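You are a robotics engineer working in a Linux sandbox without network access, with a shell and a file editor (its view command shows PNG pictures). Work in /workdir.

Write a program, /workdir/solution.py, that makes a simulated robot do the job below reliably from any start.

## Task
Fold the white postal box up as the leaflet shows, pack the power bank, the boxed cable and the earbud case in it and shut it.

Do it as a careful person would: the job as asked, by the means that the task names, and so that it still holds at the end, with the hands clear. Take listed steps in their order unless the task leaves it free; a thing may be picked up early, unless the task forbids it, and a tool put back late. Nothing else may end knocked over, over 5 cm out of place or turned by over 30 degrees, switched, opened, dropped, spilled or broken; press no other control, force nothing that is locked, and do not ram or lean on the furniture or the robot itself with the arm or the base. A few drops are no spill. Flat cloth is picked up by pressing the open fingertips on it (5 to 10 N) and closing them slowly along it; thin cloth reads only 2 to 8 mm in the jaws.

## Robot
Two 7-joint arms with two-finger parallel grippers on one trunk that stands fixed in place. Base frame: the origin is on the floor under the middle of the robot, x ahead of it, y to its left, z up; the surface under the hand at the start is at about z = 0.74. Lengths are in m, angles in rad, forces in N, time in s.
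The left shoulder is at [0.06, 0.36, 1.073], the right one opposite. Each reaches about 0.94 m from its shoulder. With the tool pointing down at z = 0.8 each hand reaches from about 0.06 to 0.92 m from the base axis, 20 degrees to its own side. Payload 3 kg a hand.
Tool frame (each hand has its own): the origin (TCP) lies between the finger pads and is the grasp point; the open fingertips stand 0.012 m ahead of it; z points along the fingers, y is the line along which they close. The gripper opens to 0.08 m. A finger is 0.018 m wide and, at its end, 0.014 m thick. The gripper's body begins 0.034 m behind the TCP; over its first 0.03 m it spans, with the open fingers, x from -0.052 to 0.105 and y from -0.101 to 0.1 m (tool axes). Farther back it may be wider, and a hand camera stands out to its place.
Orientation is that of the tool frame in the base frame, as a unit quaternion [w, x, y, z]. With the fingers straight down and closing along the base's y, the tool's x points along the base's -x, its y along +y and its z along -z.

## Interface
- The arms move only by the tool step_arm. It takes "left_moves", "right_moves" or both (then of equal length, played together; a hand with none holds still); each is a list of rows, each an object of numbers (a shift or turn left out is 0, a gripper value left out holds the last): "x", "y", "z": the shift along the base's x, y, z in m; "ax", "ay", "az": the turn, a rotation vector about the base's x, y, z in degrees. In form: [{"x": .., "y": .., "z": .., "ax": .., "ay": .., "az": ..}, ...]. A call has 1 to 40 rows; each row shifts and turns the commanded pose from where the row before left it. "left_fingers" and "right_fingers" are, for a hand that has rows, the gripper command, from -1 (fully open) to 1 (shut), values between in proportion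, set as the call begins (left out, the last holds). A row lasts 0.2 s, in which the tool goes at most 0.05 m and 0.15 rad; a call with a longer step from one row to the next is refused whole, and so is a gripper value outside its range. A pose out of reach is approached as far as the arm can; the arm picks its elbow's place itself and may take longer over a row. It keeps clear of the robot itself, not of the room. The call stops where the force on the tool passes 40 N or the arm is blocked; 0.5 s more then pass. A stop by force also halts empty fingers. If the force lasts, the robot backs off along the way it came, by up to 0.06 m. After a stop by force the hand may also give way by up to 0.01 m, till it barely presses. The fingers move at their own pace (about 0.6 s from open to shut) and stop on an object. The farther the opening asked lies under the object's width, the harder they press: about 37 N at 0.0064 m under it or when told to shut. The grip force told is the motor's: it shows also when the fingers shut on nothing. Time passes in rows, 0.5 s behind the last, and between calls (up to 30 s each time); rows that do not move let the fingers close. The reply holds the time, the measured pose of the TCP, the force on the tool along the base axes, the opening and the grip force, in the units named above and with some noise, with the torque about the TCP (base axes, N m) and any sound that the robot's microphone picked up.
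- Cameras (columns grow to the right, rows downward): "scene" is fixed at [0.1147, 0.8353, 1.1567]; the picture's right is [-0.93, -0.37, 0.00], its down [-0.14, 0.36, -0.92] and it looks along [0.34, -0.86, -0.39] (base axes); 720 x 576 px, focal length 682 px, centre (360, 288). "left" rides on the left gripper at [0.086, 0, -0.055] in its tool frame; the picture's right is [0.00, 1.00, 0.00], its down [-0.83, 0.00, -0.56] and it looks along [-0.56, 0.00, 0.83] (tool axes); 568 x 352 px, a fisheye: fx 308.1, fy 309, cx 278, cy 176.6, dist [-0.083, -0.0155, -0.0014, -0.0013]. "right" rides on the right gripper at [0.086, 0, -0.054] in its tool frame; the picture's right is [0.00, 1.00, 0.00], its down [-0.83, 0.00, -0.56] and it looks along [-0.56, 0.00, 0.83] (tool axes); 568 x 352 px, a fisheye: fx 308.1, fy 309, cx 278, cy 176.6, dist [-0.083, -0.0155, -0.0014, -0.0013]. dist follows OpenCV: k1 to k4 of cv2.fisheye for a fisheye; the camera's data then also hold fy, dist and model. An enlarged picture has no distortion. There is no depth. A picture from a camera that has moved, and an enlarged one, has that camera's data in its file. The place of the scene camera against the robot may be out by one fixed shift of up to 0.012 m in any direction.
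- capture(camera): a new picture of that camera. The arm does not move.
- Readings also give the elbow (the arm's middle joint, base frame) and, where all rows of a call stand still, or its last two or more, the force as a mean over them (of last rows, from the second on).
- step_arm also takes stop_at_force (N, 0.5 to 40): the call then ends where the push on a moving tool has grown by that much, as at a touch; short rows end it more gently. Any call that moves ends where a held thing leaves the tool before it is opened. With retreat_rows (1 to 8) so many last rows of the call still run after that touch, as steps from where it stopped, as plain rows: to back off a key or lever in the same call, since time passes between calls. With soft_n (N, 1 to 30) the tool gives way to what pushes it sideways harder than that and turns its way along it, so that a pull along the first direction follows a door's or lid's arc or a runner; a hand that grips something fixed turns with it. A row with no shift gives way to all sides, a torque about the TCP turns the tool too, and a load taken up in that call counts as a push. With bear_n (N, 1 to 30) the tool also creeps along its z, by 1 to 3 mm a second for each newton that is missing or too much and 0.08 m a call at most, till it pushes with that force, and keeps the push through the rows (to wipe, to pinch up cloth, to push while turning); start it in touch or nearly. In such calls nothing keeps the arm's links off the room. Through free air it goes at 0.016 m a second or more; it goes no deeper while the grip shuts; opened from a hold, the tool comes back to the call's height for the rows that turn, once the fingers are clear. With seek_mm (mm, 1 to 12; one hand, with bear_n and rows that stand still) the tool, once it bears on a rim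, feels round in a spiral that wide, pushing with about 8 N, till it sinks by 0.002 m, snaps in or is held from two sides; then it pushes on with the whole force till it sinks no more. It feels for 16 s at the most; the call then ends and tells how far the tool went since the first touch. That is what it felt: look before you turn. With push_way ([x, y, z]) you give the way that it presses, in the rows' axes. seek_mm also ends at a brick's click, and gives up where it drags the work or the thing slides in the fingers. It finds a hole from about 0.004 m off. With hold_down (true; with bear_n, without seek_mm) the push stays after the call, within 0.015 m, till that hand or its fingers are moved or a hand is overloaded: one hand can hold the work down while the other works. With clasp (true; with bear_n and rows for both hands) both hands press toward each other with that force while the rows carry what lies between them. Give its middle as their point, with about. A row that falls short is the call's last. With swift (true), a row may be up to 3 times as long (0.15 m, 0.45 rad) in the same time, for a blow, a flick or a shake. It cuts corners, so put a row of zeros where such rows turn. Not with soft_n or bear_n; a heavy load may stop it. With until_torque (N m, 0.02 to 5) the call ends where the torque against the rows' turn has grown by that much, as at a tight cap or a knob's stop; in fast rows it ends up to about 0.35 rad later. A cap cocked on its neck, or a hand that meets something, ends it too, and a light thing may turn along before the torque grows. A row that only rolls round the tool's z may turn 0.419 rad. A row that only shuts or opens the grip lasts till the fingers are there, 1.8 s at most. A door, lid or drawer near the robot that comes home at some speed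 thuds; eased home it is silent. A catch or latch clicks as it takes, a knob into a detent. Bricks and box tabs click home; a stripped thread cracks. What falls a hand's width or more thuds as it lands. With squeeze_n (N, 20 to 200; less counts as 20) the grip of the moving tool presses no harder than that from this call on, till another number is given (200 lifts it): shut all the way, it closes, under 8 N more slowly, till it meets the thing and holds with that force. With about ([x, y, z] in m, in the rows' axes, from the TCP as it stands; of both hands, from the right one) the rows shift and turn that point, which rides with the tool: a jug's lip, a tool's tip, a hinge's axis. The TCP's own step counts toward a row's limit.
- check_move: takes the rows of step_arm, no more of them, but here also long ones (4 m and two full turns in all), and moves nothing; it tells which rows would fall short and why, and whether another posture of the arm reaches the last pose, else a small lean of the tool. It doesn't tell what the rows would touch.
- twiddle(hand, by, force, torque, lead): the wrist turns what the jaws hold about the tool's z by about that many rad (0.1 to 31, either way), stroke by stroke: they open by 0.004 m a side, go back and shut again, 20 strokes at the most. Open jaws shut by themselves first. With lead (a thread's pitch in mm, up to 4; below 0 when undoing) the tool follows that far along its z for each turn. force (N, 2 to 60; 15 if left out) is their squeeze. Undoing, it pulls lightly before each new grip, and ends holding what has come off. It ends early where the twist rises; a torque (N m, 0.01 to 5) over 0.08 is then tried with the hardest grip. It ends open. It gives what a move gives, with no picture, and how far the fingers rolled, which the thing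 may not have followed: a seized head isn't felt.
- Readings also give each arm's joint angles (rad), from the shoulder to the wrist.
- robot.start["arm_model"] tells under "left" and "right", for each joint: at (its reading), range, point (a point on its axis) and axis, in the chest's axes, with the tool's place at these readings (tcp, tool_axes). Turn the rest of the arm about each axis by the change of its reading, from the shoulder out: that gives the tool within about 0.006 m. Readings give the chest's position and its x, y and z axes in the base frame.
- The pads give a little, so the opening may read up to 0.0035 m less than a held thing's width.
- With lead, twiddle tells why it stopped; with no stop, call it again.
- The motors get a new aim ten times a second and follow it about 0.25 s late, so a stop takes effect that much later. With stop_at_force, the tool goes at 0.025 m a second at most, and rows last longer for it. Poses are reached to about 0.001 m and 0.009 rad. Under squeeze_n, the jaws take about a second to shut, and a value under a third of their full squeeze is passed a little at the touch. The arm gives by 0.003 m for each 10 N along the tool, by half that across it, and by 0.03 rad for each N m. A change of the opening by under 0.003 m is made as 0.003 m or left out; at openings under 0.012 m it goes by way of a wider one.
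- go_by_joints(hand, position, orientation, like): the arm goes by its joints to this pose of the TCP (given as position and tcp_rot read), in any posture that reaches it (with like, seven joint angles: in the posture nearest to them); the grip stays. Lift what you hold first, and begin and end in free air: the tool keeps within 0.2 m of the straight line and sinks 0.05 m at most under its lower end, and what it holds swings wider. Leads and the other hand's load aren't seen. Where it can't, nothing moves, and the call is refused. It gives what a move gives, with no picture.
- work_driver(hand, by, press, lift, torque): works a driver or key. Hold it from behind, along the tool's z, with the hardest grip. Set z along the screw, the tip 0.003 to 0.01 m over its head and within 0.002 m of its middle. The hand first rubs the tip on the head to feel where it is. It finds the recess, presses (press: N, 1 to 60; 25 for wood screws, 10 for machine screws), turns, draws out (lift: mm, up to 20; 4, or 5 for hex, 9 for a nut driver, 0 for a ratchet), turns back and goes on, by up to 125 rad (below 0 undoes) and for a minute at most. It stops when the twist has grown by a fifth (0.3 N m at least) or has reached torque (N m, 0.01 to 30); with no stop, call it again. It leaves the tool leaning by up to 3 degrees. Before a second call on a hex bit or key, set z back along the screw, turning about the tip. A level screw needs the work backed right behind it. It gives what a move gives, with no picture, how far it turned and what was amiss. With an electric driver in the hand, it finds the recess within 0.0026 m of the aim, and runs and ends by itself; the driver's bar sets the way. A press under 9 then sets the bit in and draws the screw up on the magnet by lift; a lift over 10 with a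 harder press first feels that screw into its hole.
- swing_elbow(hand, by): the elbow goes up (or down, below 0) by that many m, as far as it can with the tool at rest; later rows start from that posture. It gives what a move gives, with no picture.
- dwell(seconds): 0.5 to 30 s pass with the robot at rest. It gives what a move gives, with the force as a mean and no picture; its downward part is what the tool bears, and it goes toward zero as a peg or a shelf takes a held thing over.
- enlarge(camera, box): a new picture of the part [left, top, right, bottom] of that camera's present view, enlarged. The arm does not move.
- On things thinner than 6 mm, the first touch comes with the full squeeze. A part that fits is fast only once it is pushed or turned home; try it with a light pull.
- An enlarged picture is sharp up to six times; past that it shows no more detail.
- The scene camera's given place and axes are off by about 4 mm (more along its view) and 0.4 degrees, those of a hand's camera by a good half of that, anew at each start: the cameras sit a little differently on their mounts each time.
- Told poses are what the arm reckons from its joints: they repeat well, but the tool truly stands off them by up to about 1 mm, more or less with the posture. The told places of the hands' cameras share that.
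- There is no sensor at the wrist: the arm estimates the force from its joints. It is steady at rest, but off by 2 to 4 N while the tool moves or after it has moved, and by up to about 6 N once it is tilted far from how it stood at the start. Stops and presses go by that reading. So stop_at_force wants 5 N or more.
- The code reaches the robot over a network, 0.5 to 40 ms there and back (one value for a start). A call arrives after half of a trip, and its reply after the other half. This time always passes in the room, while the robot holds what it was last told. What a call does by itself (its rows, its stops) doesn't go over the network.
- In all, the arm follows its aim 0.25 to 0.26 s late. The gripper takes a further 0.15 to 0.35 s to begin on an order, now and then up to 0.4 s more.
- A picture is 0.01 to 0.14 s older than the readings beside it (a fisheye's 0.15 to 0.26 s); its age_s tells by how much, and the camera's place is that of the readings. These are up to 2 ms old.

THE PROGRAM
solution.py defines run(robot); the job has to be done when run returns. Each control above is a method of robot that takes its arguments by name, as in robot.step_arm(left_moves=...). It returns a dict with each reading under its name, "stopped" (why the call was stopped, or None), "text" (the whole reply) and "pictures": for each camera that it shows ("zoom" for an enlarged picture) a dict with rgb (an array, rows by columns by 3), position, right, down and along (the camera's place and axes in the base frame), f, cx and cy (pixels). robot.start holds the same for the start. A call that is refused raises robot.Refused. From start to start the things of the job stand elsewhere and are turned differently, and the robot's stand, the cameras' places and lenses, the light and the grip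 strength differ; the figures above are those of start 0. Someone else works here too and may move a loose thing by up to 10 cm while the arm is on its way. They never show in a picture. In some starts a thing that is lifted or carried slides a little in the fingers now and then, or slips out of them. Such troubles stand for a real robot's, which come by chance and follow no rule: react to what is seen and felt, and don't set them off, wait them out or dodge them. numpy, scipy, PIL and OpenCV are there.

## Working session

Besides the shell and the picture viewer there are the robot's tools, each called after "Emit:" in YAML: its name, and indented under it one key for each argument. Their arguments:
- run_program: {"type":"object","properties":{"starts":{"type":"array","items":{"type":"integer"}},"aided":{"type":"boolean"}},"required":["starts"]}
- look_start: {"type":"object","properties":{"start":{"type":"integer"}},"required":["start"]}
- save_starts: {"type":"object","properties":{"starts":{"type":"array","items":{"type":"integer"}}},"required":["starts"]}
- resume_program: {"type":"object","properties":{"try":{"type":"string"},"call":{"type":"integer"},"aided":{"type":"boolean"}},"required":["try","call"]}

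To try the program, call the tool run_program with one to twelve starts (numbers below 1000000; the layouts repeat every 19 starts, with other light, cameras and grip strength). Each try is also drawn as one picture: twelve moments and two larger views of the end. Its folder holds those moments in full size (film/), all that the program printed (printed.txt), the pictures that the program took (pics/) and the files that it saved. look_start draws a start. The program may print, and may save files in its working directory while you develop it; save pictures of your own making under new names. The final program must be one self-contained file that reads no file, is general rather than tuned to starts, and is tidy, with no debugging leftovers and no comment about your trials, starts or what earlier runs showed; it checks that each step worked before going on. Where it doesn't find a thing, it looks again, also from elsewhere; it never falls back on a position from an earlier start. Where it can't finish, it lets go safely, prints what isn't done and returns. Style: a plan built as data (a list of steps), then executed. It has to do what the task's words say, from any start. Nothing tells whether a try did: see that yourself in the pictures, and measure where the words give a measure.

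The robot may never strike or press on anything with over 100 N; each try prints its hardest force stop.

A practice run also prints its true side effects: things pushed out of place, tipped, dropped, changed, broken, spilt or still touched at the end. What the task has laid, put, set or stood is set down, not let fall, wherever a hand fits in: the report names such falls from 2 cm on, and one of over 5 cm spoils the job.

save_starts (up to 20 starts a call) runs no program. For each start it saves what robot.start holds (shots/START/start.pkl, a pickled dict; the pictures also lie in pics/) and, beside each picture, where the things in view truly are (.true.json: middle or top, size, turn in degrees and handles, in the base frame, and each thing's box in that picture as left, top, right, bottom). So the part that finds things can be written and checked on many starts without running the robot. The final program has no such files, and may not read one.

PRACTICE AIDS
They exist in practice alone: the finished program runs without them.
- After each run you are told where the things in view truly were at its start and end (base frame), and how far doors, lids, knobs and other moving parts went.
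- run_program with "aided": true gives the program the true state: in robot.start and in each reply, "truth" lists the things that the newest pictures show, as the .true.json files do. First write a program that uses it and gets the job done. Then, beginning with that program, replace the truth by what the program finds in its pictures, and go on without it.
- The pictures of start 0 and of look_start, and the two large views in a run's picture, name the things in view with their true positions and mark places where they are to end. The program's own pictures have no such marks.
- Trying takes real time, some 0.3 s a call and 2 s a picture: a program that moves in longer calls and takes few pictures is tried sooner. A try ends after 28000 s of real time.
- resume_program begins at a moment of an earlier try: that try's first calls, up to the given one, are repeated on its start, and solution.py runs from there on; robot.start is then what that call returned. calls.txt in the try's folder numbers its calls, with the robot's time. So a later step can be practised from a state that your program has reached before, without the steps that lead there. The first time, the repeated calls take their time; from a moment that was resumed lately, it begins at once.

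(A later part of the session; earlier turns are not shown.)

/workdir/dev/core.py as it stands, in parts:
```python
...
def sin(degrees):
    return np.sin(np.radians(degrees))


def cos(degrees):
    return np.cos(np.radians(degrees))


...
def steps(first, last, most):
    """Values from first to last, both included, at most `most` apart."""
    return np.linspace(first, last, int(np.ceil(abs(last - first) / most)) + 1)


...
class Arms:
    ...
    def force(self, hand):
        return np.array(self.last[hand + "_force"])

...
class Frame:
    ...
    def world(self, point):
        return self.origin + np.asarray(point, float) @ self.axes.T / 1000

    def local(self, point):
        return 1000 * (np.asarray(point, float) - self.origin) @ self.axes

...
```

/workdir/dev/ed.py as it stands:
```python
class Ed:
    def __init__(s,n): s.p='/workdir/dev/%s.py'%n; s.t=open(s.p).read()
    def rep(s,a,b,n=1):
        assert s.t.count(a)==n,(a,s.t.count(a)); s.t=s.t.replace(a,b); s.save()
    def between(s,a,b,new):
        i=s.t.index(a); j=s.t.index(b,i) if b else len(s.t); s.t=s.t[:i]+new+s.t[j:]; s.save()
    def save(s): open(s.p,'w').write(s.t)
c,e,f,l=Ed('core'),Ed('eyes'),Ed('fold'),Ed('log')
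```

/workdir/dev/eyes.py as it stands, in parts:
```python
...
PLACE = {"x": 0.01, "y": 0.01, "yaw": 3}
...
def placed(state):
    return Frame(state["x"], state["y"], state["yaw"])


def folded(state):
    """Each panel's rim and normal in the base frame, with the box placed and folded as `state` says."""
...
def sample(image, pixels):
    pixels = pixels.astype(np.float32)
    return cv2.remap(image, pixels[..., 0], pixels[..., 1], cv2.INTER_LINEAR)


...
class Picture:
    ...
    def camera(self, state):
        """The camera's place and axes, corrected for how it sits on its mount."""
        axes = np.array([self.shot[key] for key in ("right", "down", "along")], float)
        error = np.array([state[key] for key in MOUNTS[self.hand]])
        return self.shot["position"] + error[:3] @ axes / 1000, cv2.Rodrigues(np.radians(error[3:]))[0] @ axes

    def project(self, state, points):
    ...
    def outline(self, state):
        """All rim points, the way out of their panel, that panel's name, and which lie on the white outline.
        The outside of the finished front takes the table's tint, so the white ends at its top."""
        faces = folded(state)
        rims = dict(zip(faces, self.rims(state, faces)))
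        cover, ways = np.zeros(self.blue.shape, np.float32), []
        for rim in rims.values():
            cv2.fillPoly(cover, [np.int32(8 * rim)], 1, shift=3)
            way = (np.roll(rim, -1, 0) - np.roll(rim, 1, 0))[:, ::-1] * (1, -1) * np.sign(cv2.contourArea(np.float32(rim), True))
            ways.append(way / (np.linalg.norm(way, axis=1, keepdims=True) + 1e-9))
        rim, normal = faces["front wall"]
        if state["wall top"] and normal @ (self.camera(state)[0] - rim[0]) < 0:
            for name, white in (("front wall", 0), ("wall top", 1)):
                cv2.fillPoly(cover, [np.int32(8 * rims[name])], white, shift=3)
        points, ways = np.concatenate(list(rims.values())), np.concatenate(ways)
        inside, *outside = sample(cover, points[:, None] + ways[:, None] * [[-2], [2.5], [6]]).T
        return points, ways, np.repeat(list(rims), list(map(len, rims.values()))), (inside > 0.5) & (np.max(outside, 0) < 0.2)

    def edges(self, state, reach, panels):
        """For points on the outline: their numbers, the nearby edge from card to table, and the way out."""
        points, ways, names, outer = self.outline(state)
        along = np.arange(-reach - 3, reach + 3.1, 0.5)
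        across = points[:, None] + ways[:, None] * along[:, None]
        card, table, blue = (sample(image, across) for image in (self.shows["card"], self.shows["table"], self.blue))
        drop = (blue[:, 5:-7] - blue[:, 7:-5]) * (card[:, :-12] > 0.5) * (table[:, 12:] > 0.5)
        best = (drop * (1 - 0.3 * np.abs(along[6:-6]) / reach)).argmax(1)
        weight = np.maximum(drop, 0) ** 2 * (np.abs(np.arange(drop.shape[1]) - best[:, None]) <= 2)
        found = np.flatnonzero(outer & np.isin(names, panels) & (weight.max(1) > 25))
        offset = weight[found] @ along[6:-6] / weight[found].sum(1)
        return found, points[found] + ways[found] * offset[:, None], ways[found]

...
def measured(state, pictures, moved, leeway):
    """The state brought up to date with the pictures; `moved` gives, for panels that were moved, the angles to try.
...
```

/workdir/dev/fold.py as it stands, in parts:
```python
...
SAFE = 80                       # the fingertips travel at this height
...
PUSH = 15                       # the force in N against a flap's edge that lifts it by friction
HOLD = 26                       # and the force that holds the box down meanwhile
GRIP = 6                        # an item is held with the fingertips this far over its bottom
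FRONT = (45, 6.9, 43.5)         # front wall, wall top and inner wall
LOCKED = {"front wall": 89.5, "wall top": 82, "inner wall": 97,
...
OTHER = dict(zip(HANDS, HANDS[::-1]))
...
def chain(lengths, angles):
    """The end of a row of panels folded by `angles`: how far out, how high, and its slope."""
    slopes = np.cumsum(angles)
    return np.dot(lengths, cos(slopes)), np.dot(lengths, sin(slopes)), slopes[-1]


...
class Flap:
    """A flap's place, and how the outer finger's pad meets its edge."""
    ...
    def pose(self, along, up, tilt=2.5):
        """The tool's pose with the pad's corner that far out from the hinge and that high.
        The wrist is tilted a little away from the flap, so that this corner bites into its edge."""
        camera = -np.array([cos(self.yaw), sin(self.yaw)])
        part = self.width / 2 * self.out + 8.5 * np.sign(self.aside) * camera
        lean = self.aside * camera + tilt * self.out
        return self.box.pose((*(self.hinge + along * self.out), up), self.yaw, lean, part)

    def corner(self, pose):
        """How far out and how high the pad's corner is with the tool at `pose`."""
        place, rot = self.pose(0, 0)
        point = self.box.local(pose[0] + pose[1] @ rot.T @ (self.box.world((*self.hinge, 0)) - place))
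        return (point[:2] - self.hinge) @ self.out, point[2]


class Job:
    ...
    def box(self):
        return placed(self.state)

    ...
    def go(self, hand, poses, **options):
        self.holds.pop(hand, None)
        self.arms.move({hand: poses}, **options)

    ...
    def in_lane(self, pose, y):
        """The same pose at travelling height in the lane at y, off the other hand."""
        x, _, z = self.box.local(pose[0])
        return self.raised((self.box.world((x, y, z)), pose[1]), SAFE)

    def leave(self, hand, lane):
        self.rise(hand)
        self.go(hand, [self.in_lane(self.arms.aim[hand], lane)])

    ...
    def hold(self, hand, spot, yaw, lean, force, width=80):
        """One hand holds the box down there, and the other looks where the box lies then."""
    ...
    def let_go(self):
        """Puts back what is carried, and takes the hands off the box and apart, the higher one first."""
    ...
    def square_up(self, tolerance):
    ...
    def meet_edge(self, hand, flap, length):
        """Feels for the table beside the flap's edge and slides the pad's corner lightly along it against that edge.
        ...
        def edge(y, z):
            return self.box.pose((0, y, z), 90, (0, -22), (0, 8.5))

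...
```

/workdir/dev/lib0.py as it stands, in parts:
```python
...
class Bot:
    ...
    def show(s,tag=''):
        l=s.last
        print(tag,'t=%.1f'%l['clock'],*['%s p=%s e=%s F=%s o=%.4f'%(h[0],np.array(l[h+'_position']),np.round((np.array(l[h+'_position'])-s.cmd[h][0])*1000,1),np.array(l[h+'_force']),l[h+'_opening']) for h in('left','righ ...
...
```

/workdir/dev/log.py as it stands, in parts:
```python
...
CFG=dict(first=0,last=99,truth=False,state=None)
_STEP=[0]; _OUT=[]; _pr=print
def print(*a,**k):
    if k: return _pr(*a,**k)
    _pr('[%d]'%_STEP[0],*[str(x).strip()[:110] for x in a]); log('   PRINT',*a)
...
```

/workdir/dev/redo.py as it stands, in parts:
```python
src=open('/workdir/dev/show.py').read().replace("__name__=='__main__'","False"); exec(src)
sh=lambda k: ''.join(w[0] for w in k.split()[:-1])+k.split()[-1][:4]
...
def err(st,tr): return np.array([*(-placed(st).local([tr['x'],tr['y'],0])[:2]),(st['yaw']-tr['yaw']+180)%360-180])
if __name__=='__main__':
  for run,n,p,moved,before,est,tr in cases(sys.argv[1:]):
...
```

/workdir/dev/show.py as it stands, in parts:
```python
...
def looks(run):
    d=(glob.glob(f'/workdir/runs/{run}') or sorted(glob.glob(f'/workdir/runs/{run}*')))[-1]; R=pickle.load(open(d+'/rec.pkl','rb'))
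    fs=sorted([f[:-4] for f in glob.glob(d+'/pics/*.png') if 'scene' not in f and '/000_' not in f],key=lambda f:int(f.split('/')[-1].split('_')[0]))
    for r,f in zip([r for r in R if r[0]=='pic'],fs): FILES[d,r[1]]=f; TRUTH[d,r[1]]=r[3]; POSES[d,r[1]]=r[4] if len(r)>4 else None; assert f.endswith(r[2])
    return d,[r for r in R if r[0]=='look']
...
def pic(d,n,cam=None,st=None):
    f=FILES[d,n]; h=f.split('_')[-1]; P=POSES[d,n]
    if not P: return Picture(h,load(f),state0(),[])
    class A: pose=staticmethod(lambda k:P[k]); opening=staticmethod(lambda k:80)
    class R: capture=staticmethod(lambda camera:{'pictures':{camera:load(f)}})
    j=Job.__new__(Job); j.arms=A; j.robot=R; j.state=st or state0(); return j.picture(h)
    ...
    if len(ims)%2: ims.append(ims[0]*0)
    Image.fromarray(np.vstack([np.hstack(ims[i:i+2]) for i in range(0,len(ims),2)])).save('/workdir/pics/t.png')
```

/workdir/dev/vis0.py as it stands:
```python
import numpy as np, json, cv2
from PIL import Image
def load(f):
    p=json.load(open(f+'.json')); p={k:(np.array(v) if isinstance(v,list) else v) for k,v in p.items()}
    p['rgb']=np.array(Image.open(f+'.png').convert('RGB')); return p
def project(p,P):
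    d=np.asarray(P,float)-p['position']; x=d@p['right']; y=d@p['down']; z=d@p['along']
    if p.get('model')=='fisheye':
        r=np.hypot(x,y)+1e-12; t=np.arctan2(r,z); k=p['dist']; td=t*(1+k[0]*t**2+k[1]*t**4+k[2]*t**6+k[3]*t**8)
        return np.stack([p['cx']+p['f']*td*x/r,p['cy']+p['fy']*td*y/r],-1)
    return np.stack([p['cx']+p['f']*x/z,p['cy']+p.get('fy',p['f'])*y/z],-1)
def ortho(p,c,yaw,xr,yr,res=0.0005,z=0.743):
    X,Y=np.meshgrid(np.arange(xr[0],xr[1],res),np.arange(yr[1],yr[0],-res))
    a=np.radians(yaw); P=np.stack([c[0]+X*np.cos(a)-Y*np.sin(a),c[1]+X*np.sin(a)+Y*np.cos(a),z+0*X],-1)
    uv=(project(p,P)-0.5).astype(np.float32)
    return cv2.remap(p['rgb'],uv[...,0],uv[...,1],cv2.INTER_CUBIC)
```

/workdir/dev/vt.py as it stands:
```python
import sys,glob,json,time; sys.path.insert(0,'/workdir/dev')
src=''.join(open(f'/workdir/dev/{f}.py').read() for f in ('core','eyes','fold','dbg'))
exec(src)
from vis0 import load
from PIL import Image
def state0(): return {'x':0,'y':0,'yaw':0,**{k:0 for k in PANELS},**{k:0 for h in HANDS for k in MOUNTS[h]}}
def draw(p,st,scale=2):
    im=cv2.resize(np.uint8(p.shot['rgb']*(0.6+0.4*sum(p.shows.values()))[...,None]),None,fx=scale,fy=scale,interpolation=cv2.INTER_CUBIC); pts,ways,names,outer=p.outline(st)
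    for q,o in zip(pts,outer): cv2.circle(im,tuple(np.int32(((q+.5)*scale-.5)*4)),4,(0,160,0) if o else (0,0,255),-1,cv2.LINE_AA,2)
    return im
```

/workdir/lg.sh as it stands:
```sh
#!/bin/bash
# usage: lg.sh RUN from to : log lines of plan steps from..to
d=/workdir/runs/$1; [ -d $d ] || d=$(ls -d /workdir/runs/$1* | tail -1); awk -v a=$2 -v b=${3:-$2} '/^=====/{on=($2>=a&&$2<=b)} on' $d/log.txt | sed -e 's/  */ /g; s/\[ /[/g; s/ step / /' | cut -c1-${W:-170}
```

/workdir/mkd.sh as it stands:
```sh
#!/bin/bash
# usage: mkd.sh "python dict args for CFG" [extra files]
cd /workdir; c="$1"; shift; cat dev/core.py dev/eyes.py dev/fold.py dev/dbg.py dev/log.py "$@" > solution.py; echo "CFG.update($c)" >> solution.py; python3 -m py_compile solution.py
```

```bash
cd /workdir; cat dev/redo.py; cat > dev/front.py <<'E'
exec(open('/workdir/dev/show.py').read().split('if __name__==')[0])
import matplotlib; matplotlib.use('Agg'); import matplotlib.pyplot as plt
runs=sys.argv[1:]
fig,ax=plt.subplots(4,4,figsize=(18,12)); ax=ax.ravel()
for a,run in zip(ax,runs):
    d,L=looks(run); k=0
    for _,n,cam,moved,before,est,tr in L:
        if not est['wall top'] or 'x' not in tr: continue
        st={**est,**tr}; p=pic(d,n,cam,st); F=folded(st); rim,normal=F['front wall']
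        b=placed(st); c=b.local(p.camera(st)[0])
        if c[1]>-150 or c[2]>300: continue
        k+=1
        if k%3!=1: continue
        top=p.project(st,b.world([(x,-78,47) for x in (-50,0,50)])); foot=p.project(st,b.world([(x,-78,0) for x in (-50,0,50)]))
        w=foot-top; ln=np.linalg.norm(w,axis=1,keepdims=True); w/=ln; al=np.arange(-25,55,.5)
        v=sample(p.blue,top[:,None]+w[:,None]*al[:,None]); cd=sample(p.shows['card'],top[:,None]+w[:,None]*al[:,None])
        a.plot(al,v[0],lw=1); a.plot(al[cd[0]>.5],al[cd[0]>.5]*0+k,'k.',ms=1); a.axvline(ln[0,0],c='k',lw=.3)
    a.axvline(0,c='k',lw=.5); a.set_title(run)
plt.tight_layout(); plt.savefig('/workdir/pics/t.png',dpi=85)
E
python3 dev/front.py 128_start10 128_start12 128_start13 128_start15 128_start9 122_start4 122_start8 122_start11 114_start1 114_start2 114_start5 114_start7 108_start0 108_start14 2>&1 | tail -5
```

```text
src=open('/workdir/dev/show.py').read().replace("__name__=='__main__'","False"); exec(src)
sh=lambda k: ''.join(w[0] for w in k.split()[:-1])+k.split()[-1][:4]
def cases(runs):
    for run in runs:
        d,L=looks(run)
        for _,n,cam,moved,before,est,tr in L:
            if not isinstance(moved,dict): moved={k:((-60,124) if 'ear' in k.split() else (0,124)) for k in moved}
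            if 'x' in tr and before['x']: yield run,n,pic(d,n,cam,before),moved,before,est,tr
def err(st,tr): return np.array([*(-placed(st).local([tr['x'],tr['y'],0])[:2]),(st['yaw']-tr['yaw']+180)%360-180])
if __name__=='__main__':
  for run,n,p,moved,before,est,tr in cases(sys.argv[1:]):
        t0=time.time(); st=measured(before,[p],moved,PLACE)
        print(run,n,err(st,tr),' '.join('%s=%.0f/%.0f'%(sh(k),st[k],tr[k]) for k in PANELS if k in tr and (k in moved or abs(st[k]-tr[k])>4)),p.agreement(st).round())
Traceback (most recent call last):
  File "/workdir/dev/front.py", line 2, in <module>
    import matplotlib; matplotlib.use('Agg'); import matplotlib.pyplot as plt
    ^^^^^^^^^^^^^^^^^
ModuleNotFoundError: No module named 'matplotlib'
```

View /workdir/pics/t.png

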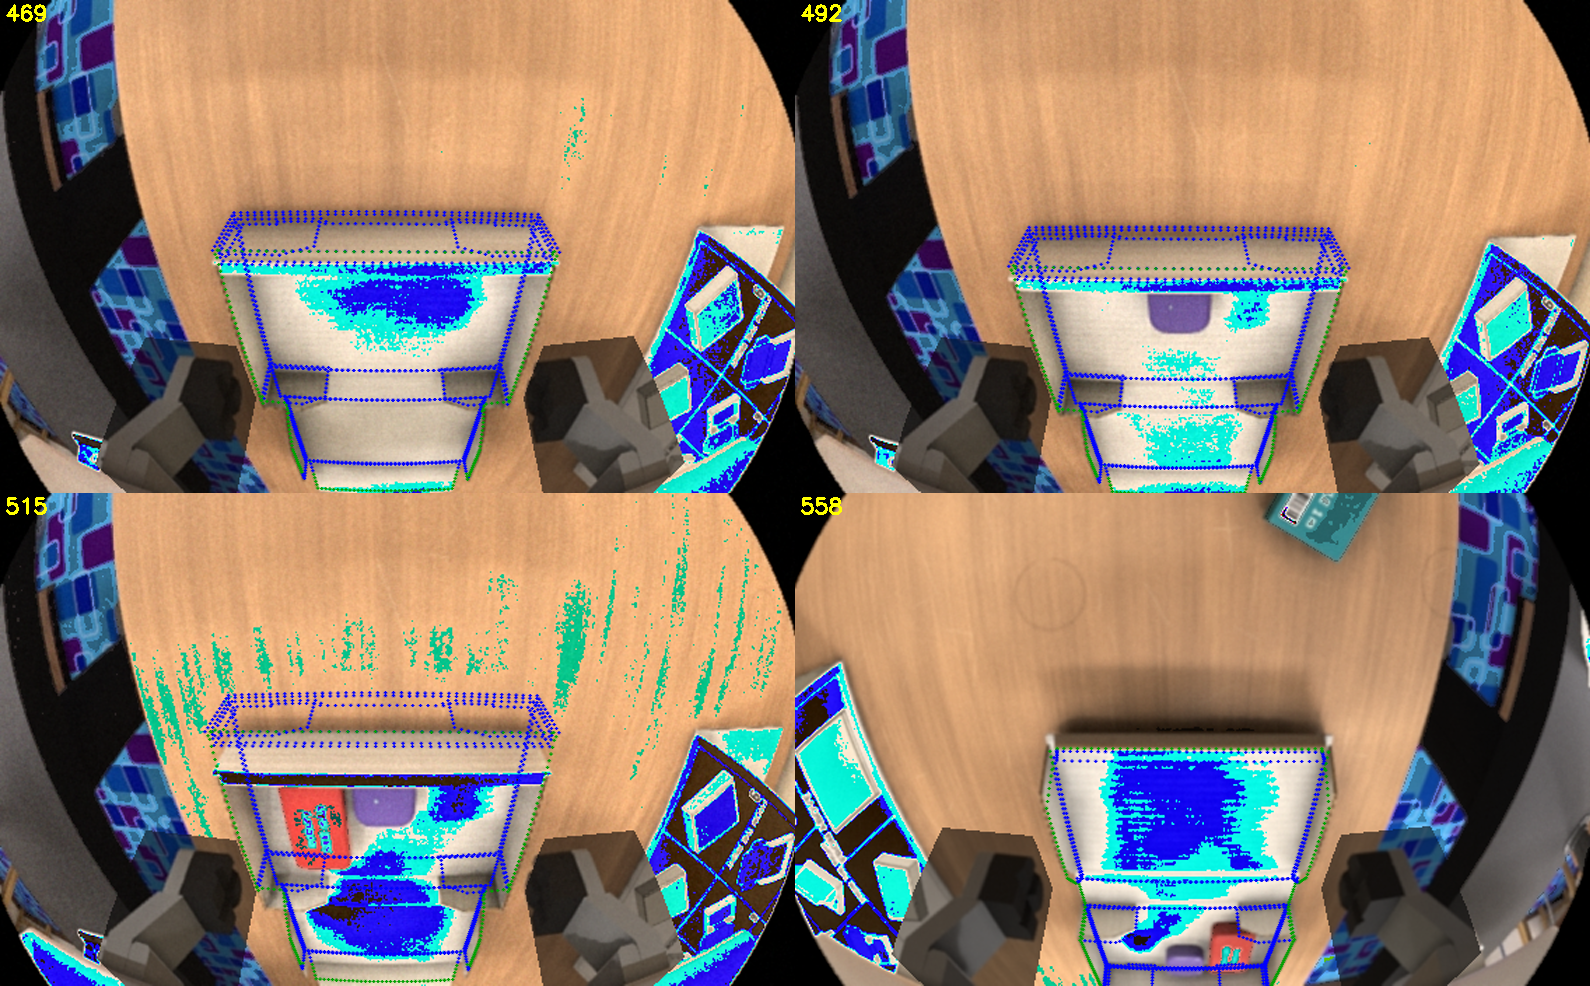

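```bash
cd /workdir; sed -i 's/(0.6+0.4\*sum(p.shows.values()))/(0.6+0.4*p.shows["anything"])/' dev/vt.py; cat > dev/front.py <<'E'
exec(open('/workdir/dev/show.py').read().split('if __name__==')[0])
for run in sys.argv[1:]:
    d,L=looks(run); k=0; o=[]
    for _,n,cam,moved,before,est,tr in L:
        if not est['wall top'] or 'x' not in tr: continue
        st={**est,**tr}; p=pic(d,n,cam,st); F=folded(st); rim,normal=F['front wall']
        b=placed(st); c=b.local(p.camera(st)[0])
        if c[1]>-150 or c[2]>300 or est['lid']>40: continue
        top=p.project(st,b.world([(x,-78,47) for x in (-50,0,50)])); foot=p.project(st,b.world([(x,-78,0) for x in (-50,0,50)]))
        w=foot-top; ln=np.linalg.norm(w,axis=1,keepdims=True); w/=ln; al=np.arange(-12,40,3.)
        v,cd,tb=(sample(im,top[:,None]+w[:,None]*al[:,None])[0] for im in (p.blue,p.shows['card'],p.shows['table']))
        o.append('%s %d foot %.0f | '%(run[4:],n,ln[0,0])+' '.join('%3.0f%s'%(a,'c' if b_>.5 else 't' if t>.5 else ' ') for a,b_,t in zip(v,cd,tb)))
    print(o[0]); print(o[-1])
E
python3 dev/front.py 128_start10 128_start12 128_start13 128_start15 128_start9 122_start4 122_start8 122_start11 114_start1 114_start2 114_start5 114_start7 108_start0 108_start14 2>&1 | tail -30
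```

```text
start10 285 foot 32 | 162c 177c 188c 184c 151c 123c 130c 121c 120c 116c 113c 110c 103c 100c  82c  58t  59t  65t
start10 718 foot 33 |  41  113c 162c 159c 124c  94c  99c  91c  89c  87c  85c  82c  76c  70c  62c  48t  45t  48t
start12 240 foot 33 | 194c 188c 173c 172c 161c  90c  78c  80c  73c  70c  64c  64c  59c  53c  50c  39t  27t  31t
start12 617 foot 33 |  45   69t 192c 188c 175c  81c  68c  68t  64t  61t  59t  57t  53t  47t  44t  39t  52t  55t
start13 583 foot 33 | 197c 198c 211c 210c 183c 135c 142c 137c 134c 129c 127c 121c 113c 103c  90c  68t  67t  75t
start13 1215 foot 33 |  58  151c 216c 214c 185c 136c 146c 138c 137c 130c 127c 123c 113c 108c  95c  71t  65t  72t
start15 401 foot 33 | 158c 177c 175c 153c  74c  73c  72t  69t  65t  64t  61t  58t  50t  47t  38t  37t  42t  47t
start15 662 foot 32 | 109c 190c 184c 171c  87c  73c  72c  69c  63t  62c  59c  55c  54c  49t  47t  49t  53t  57t
start9 301 foot 33 | 177c 170c 173c 167c 119c  70c  73c  69c  67c  62c  63c  59c  53c  48c  40t  47t  49t  49t
start9 753 foot 33 |  54  152c 179c 172c 125c  69c  74c  70c  69c  64c  65c  60c  56c  56c  47c  30t  46t  60t
start4 442 foot 32 | 176c 164c 159c 155c 107c  52t  55t  51t  49t  46t  45t  42t  38t  35t  30t  34t  35t  39t
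start4 760 foot 32 |  39  157c 173c 164c  94c  60c  63c  58c  54t  51t  50t  46t  42t  38t  32t  41t  43t  46t
start8 533 foot 32 | 180c 176c 171c 118c  71c  76c  69t  65t  62t  61t  54t  48t  44t  38t  36t  34t  40t  45t
start8 819 foot 32 |  46  173c 197c 191c 136c  80c  80c  76t  70t  65c  63t  60t  51t  48t  39t  48t  52t  49t
start11 360 foot 32 | 187c 180c 177c 173c 137c  70t  74t  70t  69t  63t  63t  57t  55t  52t  46t  34t  35t  42t
start11 591 foot 32 | 117  124t 211c 205c 174c  88c  89c  85c  82t  75t  72c  67t  65t  61t  51t  50t  53t  57t
start1 313 foot 33 | 163c 164c 148c 146c 122c  54t  56t  52t  50t  48t  46t  43t  39t  37t  34t  32t  41t  48t
start1 660 foot 33 |  20  115c 158c 153c 123c  55c  54t  51t  50t  45t  44t  42t  38t  34t  30t  36t  44t  48t
start2 626 foot 33 | 145c 147c 148c 147c 119c  65c  69c  63t  61t  56t  55t  51t  47t  43t  36t  35t  38t  42t
start2 1050 foot 32 |  69   91t 194c 189c 173c  85c  78t  74t  71t  67t  65t  63t  58t  55t  48t  56t  59t  64t
start5 389 foot 34 | 168c 168c 169c 167c 150c  73c  70t  70t  65t  61t  60t  58t  56t  48t  43t  39t  60t  62t
start5 706 foot 34 |  82   75  181c 190c 182c 105c  73t  74t  68t  67t  63t  62t  59t  55t  52t  46t  58t  60t
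start7 275 foot 33 | 170c 184c 191c 183c 140c 117c 122c 117c 112c 109c 106c 101c  95c  90c  77c  64t  62t  70t
start7 551 foot 33 |  86t 177c 195c 185c 137c 114c 119c 113c 110c 107c 104c  98c  93c  87c  74c  63t  63t  66t
start0 294 foot 32 | 182c 172c 172c 170c 148c  79c  74c  69c  66c  62c  61c  59c  56t  51c  43t  35t  39t  44t
start0 614 foot 32 |  36  127c 182c 180c 152c  82c  79c  75c  70c  64t  63c  59c  56c  50c  43t  52t  54t  58t
start14 470 foot 33 | 143c 144c 147c 144c 122c  60c  53t  50t  46t  42t  43t  40t  36t  33t  27t  31t  35t  40t
start14 684 foot 32 |  34t 137c 175c 170c 136c  70c  63t  60t  56t  51t  51t  49t  42t  37t  33t  50t  56t  57t
```

```bash
cd /workdir; cp dev/eyes.py dev/eyes_v11.py; cp dev/fold.py dev/fold_v11.py; cp dev/core.py dev/core_v11.py; python3 - <<'E'
exec(open('/workdir/dev/ed.py').read())
e.rep('''        drop = (blue[:, 5:-7] - blue[:, 7:-5]) * (card[:, :-12] > 0.5) * (table[:, 12:] > 0.5)
''','''        beyond = table + card * (names == "wall top")[:, None]
        drop = (blue[:, 5:-7] - blue[:, 7:-5]) * (card[:, :-12] > 0.5) * (beyond[:, 12:] > 0.5)
''')
e.rep("The outside of the finished front takes the table's tint, so the white ends at its top.","The outside of the finished front is shaded and takes on the table's tint, so the white ends at its top.")
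E
cat > dev/front2.py <<'E'
exec(open('/workdir/dev/redo.py').read().split('if __name__==')[0])
rng=np.random.default_rng(0)
for run in sys.argv[1:]:
    d,L=looks(run); o=[]; seen=0
    for _,n,cam,moved,before,est,tr in L:
        if not est['wall top'] or 'x' not in tr or moved or est['lid']>40: continue
        p=pic(d,n,cam,before); b=placed({**est,**tr}); c=b.local(p.camera(est)[0])
        if c[2]>300 or c[1]>0: continue
        seen+=1
        if seen>9: break
        dy=rng.choice([-8,0,8]); g={**before,'x':tr['x']+rng.normal()*.004,'y':tr['y']+dy/1000,'yaw':tr['yaw']+rng.normal()}
        st=measured(g,[p],{},PLACE); o.append('%.1f(%.0f)'%(err(st,tr)[1],err(est,tr)[1])+('' if abs(err(st,tr)[0])<1.5 else ' x%.1f'%err(st,tr)[0]))
    print(run,*o)
E
python3 dev/front2.py 128_start10 128_start12 128_start13 128_start15 128_start9 122_start4 122_start8 122_start11 114_start1 114_start2 114_start5 114_start7 108_start0 108_start14 2>&1 | tail -30
```

```text
128_start10 0.7(1) 0.7(1) 0.9(1) 0.7(1) 0.7(-6) 0.2(-7) 0.7(-28) 0.5(-29) 0.4(-29)
128_start12 -1.7(-1) -1.9(-1) x-1.7 -1.5(-0) x-1.7 -1.8(-1) x-1.9 -2.0(-1) x-1.6 -3.0(-0) x-2.0 -1.7(-1) -1.9(-0) -2.0(-0)
128_start13 0.2(1) 0.3(2) 0.1(1) 0.3(1) -0.5(1) 0.4(2) 0.0(-7) 0.1(-29) -0.0(-31)
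128_start15 2.2(2) 2.5(5) 1.5(1) 1.9(1) 1.7(2) 1.7(1) 1.2(1) 1.5(1) 1.3(2)
128_start9 0.9(1) 0.2(1) 0.5(1) 1.2(1) x-1.8 0.4(2) 0.5(2) 0.6(1) 0.9(1) 0.5(0)
122_start4 0.4(0) 0.9(1) 1.5(1) 0.6(0) 1.8(1) 1.8(1) 1.3(1) 1.2(1)
122_start8 3.5(3) 2.5(2) 2.1(2) 2.3(1) -0.1(-1) 1.9(2) 1.7(1) 1.6(1) 0.1(-0)
122_start11 -0.3(-1) -0.3(-1) 0.0(-0) -0.7(-1) -0.4(-1) -0.1(1) -0.2(-1)
114_start1 0.0(-0) -0.5(-1) -0.1(-0) -0.3(0) -0.4(-1) -0.4(-1) 0.2(-0) -0.6(1) 0.1(-0)
114_start2 -0.3(-0) -0.6(-1) -0.9(-1) -0.6(-0) -0.8(-1) -0.2(-1) -0.8(-2) -0.9(-1) -0.8(-1)
114_start5 -0.9(-1) -0.9(-1) -1.1(-0) -0.9(-1) -1.3(-0) -1.2(-1) -0.9(-1) -0.8(0) -1.2(-1)
114_start7 1.1(1) 1.3(1) 2.7(4) 2.5(3) 2.0(2) 2.3(-5) 1.3(-5)
108_start0 -0.6(1) -0.6(1) -0.0(-0) -0.3(2) -0.3(2) -0.4(-0) -0.9(2) -0.9(1) -0.7(2)
108_start14 -0.4(2) 0.1(2) -0.4(2) -0.3(3) -0.4(3) -0.7(2) -0.4(3)
```

```bash
cd /workdir; W=150 ./lg.sh 128_start13 3 4 | head -90; cat dev/x10.py dev/tr.py
```

```text
===== 3 lift the far side call 108
109 t180 *L [0.4 29.2 81.1] F[0 1 0] o80 d[0.4 1.2 1.1] e46 j0.9 e40 j0.6
110 t182 *L [-0.3 28.5 15.2] F[1 2 2] o80 e46 j0.9 e38 j0.5
111 t184 *L [-0.3 27.7 6. ] F[-4 5 18] o80 e46 j0.9 e38 j0.5
112 t184 *L [-0.2 27.7 6. ] F[0 1 21] o80 e46 j0.9 e38 j0.5
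113 t186 *L [-0.2 27.7 5.9] F[0 2 23] o80 e46 j0.9 e38 j0.5
 LOOK (114, 'left') [0. 0.3 0.1] | x 0.5644 y 0.0626 yaw 179.09
 AGREE [197.4 55263. 182. ]
116 t187 *W [112.3 -115.4 85. ] F[-2 -1 0] o80 L [-0.2 28.1 5.9] F[-2 2 25] o80 e50 j0.8 e38 j0.5
117 t189 *W [111.9 -23.4 85.1] F[-1 -1 -1] o80 L [-0.2 28.1 5.9] F[0 1 23] o80 e44 j0.7 e38 j0.5
118 t190 *W [111.6 -23.8 12.8] F[0 -2 2] o80 L [-0.2 28.1 5.9] F[-1 2 24] o80 e44 j0.7 e38 j0.5
119 t191 *W [110.8 -23.6 5.5] F[-2 -1 7] o80 L [-0.2 28.1 5.9] F[0 2 23] o80 e44 j0.6 e38 j0.5
120 t192 *W [110.8 -23.6 5.7] F[0 -1 4] o80 L [-0.2 28.1 5.9] F[0 2 23] o80 e44 j0.7 e38 j0.5
121 t193 *W [106.8 -23.8 5.5] F[5 -1 2] o80 L [-0.2 28.1 5.9] F[-1 2 24] o80 e44 j0.6 e38 j0.5
122 t194 *W [105.3 -24.6 5.5] F[11 -1 0] o80 L [-0.8 28. 5.8] F[-2 3 24] o80 e44 j0.6 e38 j0.5
123 t195 *W [104.8 -24.9 5.6] F[12 -1 1] o80 L [-1.2 27.9 5.8] F[-3 3 24] o80 e44 j0.6 e38 j0.5
124 t196 *W [104.3 -25.3 5.4] F[14 -2 3] o80 L [-1.6 28.2 5.6] F[-4 3 24] o80 e44 j0.6 e38 j0.5
125 t201 *W [81.3 -26.1 42.4] F[14 -3 13] o80 L [-3.4 27.9 5.6] F[-7 5 25] o80 e45 j0.6 e38 j0.5
126 t202 *W [112.3 -23.3 32.8] F[-1 -1 0] o80 L [-3.3 27.9 5.6] F[-7 4 25] o80 e44 j0.7 e38 j0.5
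127 t204 *W [113.6 -23.1 80.7] F[-1 1 -1] o80 L [-3.1 27.8 5.6] F[-6 4 24] o80 e44 j0.7 e38 j0.5
128 t205 *W [112.9 -114.4 81.3] F[0 0 0] o80 L [-3. 27.8 5.6] F[-6 6 25] o80 e50 j0.8 e38 j0.5
129 t208 *W [0.3 -134.1 170.4] F[0 1 0] o80 L [-2.6 27.8 5.7] F[-5 2 24] o80 e46 j0.9 e38 j0.5
 LOOK (130, 'left') [0.5 0.6 0.1] fside=31/25 | x 0.5615 y 0.0632 yaw 180.06
 AGREE [188.6 55449. 168. ]
===== 4 lift the near side call 131
132 t209 *L [0.3 29.7 15. ] F[1 1 0] o80 e46 j0.9 e38 j0.5
133 t210 *L [0.2 28.8 15. ] F[0 1 0] o80 e46 j0.9 e38 j0.5
134 t210 *L [0.1 28.8 15. ] F[1 1 0] o80 e46 j0.9 e38 j0.5
135 t212 *L [-0.2 27.8 5.8] F[-3 2 19] o80 e46 j0.9 e38 j0.5
136 t213 *L [-0.1 27.8 5.7] F[-1 1 23] o80 e46 j0.9 e38 j0.5
137 t214 *L [-0.1 27.7 5.7] F[1 1 24] o80 e46 j0.9 e38 j0.5
 LOOK (138, 'left') [0.4 0.1 0.1] fside=31/25 | x 0.5615 y 0.0629 yaw 180.06
 AGREE [188.2 55328. 155. ]
140 t216 *W [-113.1 -114. 84.5] F[-1 0 0] o80 d[-0.4 1.5 -0.4] L [-0.1 27.5 5.7] F[1 2 24] o80 e51 j0.2 e38 j0.5
141 t217 *W [-112.2 -22.8 84.4] F[0 -1 0] o80 d[0.5 1.3 -0.5] L [-0.1 27.5 5.7] F[0 1 24] o80 e44 j0.2 e38 j0.5
142 t219 *W [-111.2 -23.2 12.5] F[-2 -2 1] o80 L [-0.1 27.5 5.7] F[0 1 24] o80 e40 j0.0 e38 j0.5
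143 t220 *W [-111.6 -23.3 5.6] F[-1 -3 11] o80 L [-0.1 27.5 5.7] F[1 1 24] o80 e40 j0.0 e38 j0.5
144 t221 *W [-111.5 -23.4 5.7] F[-1 -3 7] o80 L [-0.1 27.5 5.7] F[1 1 24] o80 e40 j0.0 e38 j0.5
145 t222 *W [-107.2 -22.7 5.5] F[-7 -4 6] o80 L [-0.1 27.5 5.7] F[1 1 24] o80 e40 j0.0 e38 j0.5
146 t223 *W [-106.3 -22.5 5.3] F[-12 -5 6] o80 L [-0.1 27.5 5.7] F[1 0 24] o80 e40 j0.0 e38 j0.5
147 t224 *W [-106. -22.6 5.3] F[-16 -5 4] o80 L [0.1 27.5 5.7] F[2 0 23] o80 e41 j0.0 e38 j0.5
148 t229 *W [-74.7 -23.3 34. ] F[-2 -1 0] o80 L [2.9 29.1 5.9] F[6 2 23] o79 e43 j0.2 e38 j0.5
149 t230 *W [-112.1 -23.2 32.9] F[0 -1 0] o80 L [2.8 29. 5.9] F[6 2 23] o79 e41 j0.1 e38 j0.5
150 t231 *W [-112.7 -23.2 80.9] F[0 0 -2] o80 L [2.7 29. 5.9] F[6 2 23] o79 e44 j0.2 e38 j0.5
151 t232 *W [-112.3 -114.7 81.3] F[-1 0 -1] o80 L [2.7 29. 5.8] F[5 3 24] o79 e51 j0.2 e38 j0.5
152 t236 *W [-0.3 -134.1 170.5] F[-1 0 0] o80 L [2.5 28.9 5.8] F[6 2 23] o79 e46 j0.9 e38 j0.5
 LOOK (153, 'left') [0. 0. 0.2] fside=31/25 nside=-1/0 | x 0.5646 y 0.0616 yaw 179.10
 AGREE [192.7 55005. 156. ]
155 t237 *L [-4.8 27.6 14.2] F[1 1 0] o80 e46 j0.9 e38 j0.5
156 t238 *L [-0. 28.4 14.6] F[0 1 2] o80 e46 j0.9 e38 j0.5
157 t238 *L [-0.3 28.3 14.5] F[0 1 2] o80 e46 j0.9 e38 j0.5
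158 t240 *L [-0.1 27.9 6. ] F[-2 5 19] o80 e46 j0.9 e38 j0.5
159 t241 *L [-0.1 27.9 6. ] F[-1 3 23] o80 e46 j0.9 e38 j0.5
160 t242 *L [-0.1 27.9 6. ] F[2 0 24] o80 e46 j0.9 e38 j0.5
 LOOK (161, 'left') [-0.1 0.3 0.2] fside=31/25 | x 0.5635 y 0.0613 yaw 179.14
 AGREE [190.4 54954. 150. ]
163 t244 *W [-112.7 -114.5 85.2] F[-1 -1 0] o80 L [1. 27.5 6. ] F[2 1 24] o80 e52 j0.3 e38 j0.5
164 t245 *W [-113.2 -22.6 85.4] F[-2 -2 -1] o80 d[-0.5 1.6 0.5] L [1. 27.5 6. ] F[2 -1 24] o80 e45 j0.2 e38 j0.5
165 t246 *W [-112. -23.5 13.4] F[-1 -1 0] o80 L [1. 27.5 6. ] F[2 -1 24] o80 e41 j0.0 e38 j0.5
166 t248 *W [-111.7 -23.3 5.7] F[1 -3 9] o79 L [1. 27.5 6. ] F[1 0 24] o80 e41 j0.1 e38 j0.5
167 t248 *W [-111.5 -23.3 5.8] F[-1 -2 6] o80 L [1. 27.5 6. ] F[2 0 24] o80 e41 j0.1 e38 j0.5
168 t250 *W [-108.2 -23.5 5.8] F[-6 -2 4] o80 L [1. 27.5 6. ] F[2 0 24] o80 e41 j0.1 e38 j0.5
169 t251 *W [-106.1 -23.3 5.7] F[-8 -1 5] o80 L [1. 27.5 6. ] F[2 0 24] o80 e42 j0.1 e38 j0.5
170 t252 *W [-104.9 -23.2 5.6] F[-13 -3 4] o80 L [1.3 27.9 5.8] F[2 1 24] o80 e42 j0.1 e38 j0.5
171 t252 *W [-104.6 -23.1 5.5] F[-15 -3 4] o80 L [1.5 28. 5.8] F[3 1 24] o80 e42 j0.1 e38 j0.5
172 t258 *W [-73. -23.7 34.9] F[-3 0 0] o80 L [3.9 29.6 5.9] F[6 3 24] o79 e44 j0.2 e38 j0.5
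173 t259 *W [-113.4 -24.2 33. ] F[1 0 0] o80 L [3.7 29.5 5.9] F[6 3 24] o79 e42 j0.1 e38 j0.5
174 t260 *W [-113.7 -24.4 80.8] F[-3 -2 -1] o80 L [3.7 29.5 5.8] F[5 5 25] o79 e45 j0.2 e38 j0.5
175 t261 *W [-113.5 -115.5 81. ] F[-2 1 0] o80 L [3.6 29.5 5.8] F[5 6 25] o79 e52 j0.3 e38 j0.5
176 t264 *W [-1.1 -134.3 170.4] F[-2 -2 0] o80 L [3.5 29.4 5.9] F[4 4 25] o79 e47 j0.9 e38 j0.5
 LOOK (177, 'left') [0.4 0.6 0.1] fside=31/25 nside=1/0 | x 0.5681 y 0.0587 yaw 177.91
 AGREE [185. 54652. 151.]
179 t265 *L [-4.4 27.8 14.6] F[0 1 0] o80 e47 j0.9 e38 j0.5
180 t266 *L [-0.1 28.1 14.7] F[-1 1 0] o80 e47 j0.9 e38 j0.5
181 t266 *L [-0.3 28.2 14.7] F[-1 1 1] o80 e47 j0.9 e38 j0.5
182 t268 *L [0.4 28.4 6.2] F[-4 6 19] o80 e47 j0.9 e38 j0.5
183 t269 *L [0.4 28.4 6.2] F[0 3 21] o80 e47 j0.9 e38 j0.5
184 t270 *L [0.4 28.4 6.2] F[0 1 23] o80 e47 j0.9 e38 j0.5
 LOOK (185, 'left') [0.6 0.3 0.2] fside=31/25 | x 0.5671 y 0.0590 yaw 178.09
 AGREE [191.2 54861. 183. ]
187 t272 *W [-113.6 -115.1 85.4] F[1 -1 0] o80 L [1.3 28.6 6.2] F[0 2 23] o80 e52 j0.3 e38 j0.5
188 t273 *W [-113.8 -24. 85.7] F[0 -3 0] o80 L [1.3 28.6 6.2] F[0 1 23] o80 e46 j0.3 e38 j0.5
189 t274 *W [-113. -24.3 12.9] F[-1 -1 0] o80 L [1.3 28.6 6.2] F[0 0 23] o80 e42 j0.1 e38 j0.5
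190 t276 *W [-112.5 -24. 5.7] F[-1 -2 8] o80 L [1.3 28.6 6.2] F[0 1 23] o80 e42 j0.1 e38 j0.5
191 t277 *W [-112.5 -24.1 5.8] F[-1 -2 6] o80 L [1.3 28.6 6.2] F[0 1 23] o80 e42 j0.1 e38 j0.5
192 t278 *W [-108.2 -24.1 5.7] F[-4 -3 6] o80 L [1.3 28.6 6.2] F[0 1 23] o80 e43 j0.1 e38 j0.5
193 t279 *W [-106.5 -23.9 5.9] F[-7 -1 3] o80 L [1.4 28.7 6.2] F[0 1 23] o80 e43 j0.1 e38 j0.5
194 t280 *W [-105.1 -23.8 5.6] F[-12 -4 4] o80 L [1.8 29.1 6. ] F[2 1 23] o80 e43 j0.1 e38 j0.5
195 t280 *W [-104.6 -23.7 5.5] F[-14 -4 5] o80 L [2.1 29.3 6. ] F[2 1 22] o80 e43 j0.1 e38 j0.5
196 t286 *W [-73.3 -25.3 34.5] F[-2 -2 0] o80 d[-1. -1.2 0.1] L [4.5 30.7 6.1] F[6 3 22] o79 e45 j0.2 e38 j0.5

import json as _js
_TR=open('trials.jsonl','w')
def reading(j,hand,flap,free):
    f=j.arms.force(hand)-free; x,z=flap.corner(j.arms.pose(hand)); xa,za=flap.corner(j.arms.aim[hand])
    w=Rotation.from_matrix(j.arms.pose(hand)[1]@j.arms.aim[hand][1].T).as_rotvec(degrees=True)@j.box.axes
    return dict(F=f@flap.outward,Fz=f[2],Fs=f@np.cross([0,0,1],flap.outward),x=x,z=z,xa=xa,za=za,w=list(w),H=list(j.arms.force(OTHER[hand])@j.box.axes))
def meet_edge(self, hand, flap, length, push, mode):
    self.go(hand, [flap.pose(length + 5, 8)], pace=20)
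    free = self.arms.force(hand)
    heel = FINGER*sin(flap.tilt)
    self.go(hand, [flap.pose(length + 4, heel-2.4)], pace=3)
    self.tab = flap.corner(self.arms.pose(hand))[1]
    table = np.clip(self.tab, heel-0.9, heel+1.1)
    inset, level = 1.5, table - 1
    self.go(hand, [flap.pose(length + 4, level)])
    for round_ in range(12):
        self.go(hand, [flap.pose(length - inset, level)], pace=2)
        felt, hover = self.arms.force(hand) - free, flap.corner(self.arms.pose(hand))[1] - table
        lack = push - felt @ flap.outward
        if mode==0:
            if felt[2] > 8 + round_: level += 0.12 * felt[2]
            elif hover > 0.4 and lack > push / 2 and round_ < 4: level -= hover + 0.2
            elif lack > 2 and inset < 16: inset += min(0.4 * lack, 3.5)
            else: break
        else:
            if lack <= 2 or inset > 16: break
            level += np.clip(0.2 * (felt[2] - 4), -0.8, 1.2)
            inset += min(0.4 * lack, 3)
    self.rounds=round_
    return inset, free
def trial(self,kind,P):
    W,L=self.box.front_hand,self.box.lid_hand
    self.holds.clear()
    if kind in(1,-1):
        hand,length,lane=W,45,-120; self.hold(L,(0,28),-90,(0,20),HOLD); flap=Flap(self.box,(101.6*kind,-32),(kind,0),90,22,80,P['tilt']); edge=lambda a:chain([45],[a])
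    elif kind==2:
        hand,length,lane=L,37,340; self.hold(W,(-12,170),0,(-20,0),HOLD,70); flap=Flap(self.box,(20,264.6),(0,1),-180,22,60,P['tilt']); edge=lambda a:chain([37],[a])
    else:
        hand,length,lane=W,95.4,-150; self.hold(L,(0,45),-90,(0,4),HOLD); flap=Flap(self.box,(-18,-76.6),(0,-1),180,22,60,P['tilt']); edge=lambda a:chain(FRONT,(0,a*.75,a*.75))
    self.go(hand,[self.in_lane(flap.pose(length+6,150 if kind==2 else SAFE),lane),flap.pose(length+6,SAFE)],jaws={hand:flap.width},rest=1)
    self.arms.reckon(hand)
    inset,free=meet_edge(self,hand,flap,length,P['push'],P['mode'])
    a=reading(self,hand,flap,free); a['x']+=45-length; a['xa']+=45-length
    give,path=0.45*P['push'],[]
    for along,up,slope in [edge(a_) for a_ in steps(0,13,P['step'])[1:]]:
        deep,lead=give+slope*P['ramp'],slope*P['lead']
        path.append(flap.pose(along-deep*cos(slope)-lead*sin(slope)+give-inset,up-deep*sin(slope)+lead*cos(slope)-0.5))
    self.go(hand,path,pace=20)
    b=reading(self,hand,flap,free)
    self.go(hand,[flap.pose(length+8,12)],pace=10)
    _TR.write(_js.dumps(dict(side=kind,**P,inset=inset,a=a,b=b,tab=self.tab,rounds=self.rounds))+'\n'); _TR.flush()
    self.leave(hand,lane)
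    return b['F']>5
def lift_side(self,side):
    rng=np.random.default_rng(int(1e4*self.state['x'])); ok=[]
    for kinds,n in CFG['blocks']:
      self.square_up(12)
      for k in range(n):
        P={key:float(rng.choice(v)) for key,v in CFG['grid'].items()}; kind=kinds[k%len(kinds)]
        try: ok.append(int(trial(self,kind,P)))
        except (Failed,self.robot.Refused) as e:
            ok.append('S'); _TR.write(_js.dumps(dict(side=kind,**P,stop=str(e)[:90]))+'\n')
            with suppress(Failed,self.robot.Refused): self.let_go(); self.square_up(12)
      ok.append(' ')
    _pr(''.join(map(str,ok)))
Job.lift_side=lift_side
TRIES=2
_cmp=compare
def compare(j,tag,before,moved=()):
    if _STEP[0]<3: _cmp(j,tag,before,moved)
import sys,json,glob,numpy as np
T=[]
for r in sys.argv[1:]:
    for d in sorted(glob.glob(f'/workdir/runs/{r}*')):
        for l in open(d+'/trials.jsonl'): t=json.loads(l); t['run']=d.split('/')[-1]; T.append(t)
import os
T=[t for t in T if eval(os.environ.get('SEL','1'))]
S=[t for t in T if 'stop' in t]; T=[t for t in T if 'stop' not in t]
for t in T: t['ok']=t.get('ang',10*(t['b']['F']>5))>6
keys=[k for k in T[0] if k not in('inset','a','b','ang','hx','hz','ok','run','tab','rounds')]
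for k in ['run']+keys:
    vs=sorted({t[k] for t in T})
    if len(vs)>1: print(k,*['%s: %d/%d %s S%d |'%(v,sum(t['ok'] for t in T if t[k]==v),sum(t[k]==v for t in T),[int(100*np.mean([t['ok'] for t in T if t[k]==v and t['side']==s] or [0])) for s in sorted({t['side'] for t in T})],sum(t[k]==v for t in S)) for v in vs])
def binned(name,f):
    for s in sorted({t['side'] for t in T}):
        U=[t for t in T if t['side']==s]; v=np.array([f(t) for t in U]); o=np.array([t['ok'] for t in U]); i=np.argsort(v)
        print('%-8s'%name,s,*['%5.1f:%3d%%'%(v[c].mean(),100*o[c].mean()) for c in np.array_split(i,6)])
if __name__=='__main__':
    binned('F',lambda t:t['a']['F']); binned('Fz',lambda t:t['a']['Fz']); binned('Fs',lambda t:t['a']['Fs']); binned('z',lambda t:t['a']['z']); binned('x',lambda t:t['a']['x']-45)
    binned('inset',lambda t:t['inset']); binned('x-xa',lambda t:t['a']['x']-t['a']['xa']); binned('z-za',lambda t:t['a']['z']-t['a']['za']); binned('Hz',lambda t:t['a']['H'][2])
    binned('wx',lambda t:t['a']['w'][0]);binned('wy',lambda t:t['a']['w'][1]);binned('wz',lambda t:t['a']['w'][2])
    print(len(S),{t['stop'][:60] for t in S})
```

```bash
cd /workdir; cat > dev/x10.py <<'E'

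import json as _js
_TR=open('trials.jsonl','w')
def reading(j,hand,flap,free):
    f=j.arms.force(hand)-free; x,z=flap.corner(j.arms.pose(hand)); xa,za=flap.corner(j.arms.aim[hand])
    w=Rotation.from_matrix(j.arms.pose(hand)[1]@j.arms.aim[hand][1].T).as_rotvec(degrees=True)@j.box.axes
    return dict(F=f@flap.outward,Fz=f[2],Fs=f@np.cross([0,0,1],flap.outward),x=x,z=z,xa=xa,za=za,w=list(w),H=list(j.arms.force(OTHER[hand])@j.box.axes),hp=list(j.box.local(j.arms.pose(OTHER[hand])[0])))
def trial(self,kind,P):
    global PUSH
    W,L=self.box.front_hand,self.box.lid_hand
    self.holds.clear(); Flap.pose.__defaults__=(P['tilt'],); PUSH=P.get('push',15); aside=P.get('aside',22)
    if kind in(1,-1):
        hand,length,lane=W,45,-120; self.hold(L,(0,28),-90,(0,20),P.get('hold',HOLD)); flap=Flap(self.box,(101.6*kind,P.get('y',-32)),(kind,0),90,aside,P.get('width',80)); edge=lambda a:chain([45],[a])
    elif kind==2:
        hand,length,lane=L,37,340; self.hold(W,(-12,170),0,(-20,0),HOLD,70); flap=Flap(self.box,(20,264.6),(0,1),-180,aside,60); edge=lambda a:chain([37],[a])
    else:
        hand,length,lane=W,95.4,-150; self.hold(L,(0,45),-90,(0,4),HOLD); flap=Flap(self.box,(-18,-76.6),(0,-1),180,aside,60); edge=lambda a:chain(FRONT,(0,a*.75,a*.75))
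    self.go(hand,[self.in_lane(flap.pose(length+6,150 if kind==2 else SAFE),lane),flap.pose(length+6,SAFE)],jaws={hand:flap.width},rest=1)
    free=self.arms.force(hand)
    inset=self.meet_edge(hand,flap,length)
    a=reading(self,hand,flap,free); a['x']+=45-length; a['xa']+=45-length
    give,path=0.45*PUSH,[]
    for along,up,slope in [edge(a_) for a_ in steps(0,CFG['to'],P['step'])[1:]]:
        deep,lead=give+slope*P['ramp'],slope*P['lead']
        path.append(flap.pose(along-deep*cos(slope)-lead*sin(slope)+give-inset,up-deep*sin(slope)+lead*cos(slope)-P.get('low',0.5)))
    self.go(hand,path,pace=6)
    b=reading(self,hand,flap,free)
    self.go(hand,[flap.pose(length+8,12)],pace=10)
    _TR.write(_js.dumps(dict(side=kind,**P,inset=inset,a=a,b=b))+'\n'); _TR.flush()
    self.leave(hand,lane)
    return b['F']>5
def lift_side(self,side):
    rng=np.random.default_rng(int(1e4*self.state['x'])); ok=[]
    for kinds,n in CFG['blocks']:
      self.square_up(12)
      for k in range(n):
        P={key:float(rng.choice(v)) for key,v in CFG['grid'].items()}; kind=kinds[k%len(kinds)]
        try: ok.append(int(trial(self,kind,P)))
        except (Failed,self.robot.Refused) as e:
            ok.append('S'); _TR.write(_js.dumps(dict(side=kind,**P,stop=str(e)[:90]))+'\n')
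            with suppress(Failed,self.robot.Refused): self.let_go(); self.square_up(12)
      ok.append(' ')
    _pr(''.join(map(str,ok)))
Job.lift_side=lift_side
TRIES=2
_cmp=compare
def compare(j,tag,before,moved=()):
    if _STEP[0]<3: _cmp(j,tag,before,moved)
E
grep -h "" runs/127_start2/trials.jsonl | head -2 | cut -c1-200; ./mkd.sh "last=3,to=15,blocks=[((-1,),8)]*5,grid=dict(tilt=(2.5,3.7),step=(2.5,),ramp=(0.05,0.167),lead=(0,0.25))" dev/x10.py
```

```text
{"side": 1, "push": 15.0, "tilt": 2.5, "step": 1.2, "ramp": 0.15, "lead": 0.25, "mode": 0.0, "inset": 8.081498305155007, "a": {"F": 13.708695576047601, "Fz": -1.3, "Fs": 0.3488059679148073, "x": 41.89
{"side": -1, "push": 13.0, "tilt": 6.0, "step": 2.2, "ramp": 0.0, "lead": 0.25, "mode": 1.0, "inset": 4.5, "a": {"F": 11.508252088276341, "Fz": 7.3, "Fs": 1.2247995234662725, "x": 44.776236372962586, 
```

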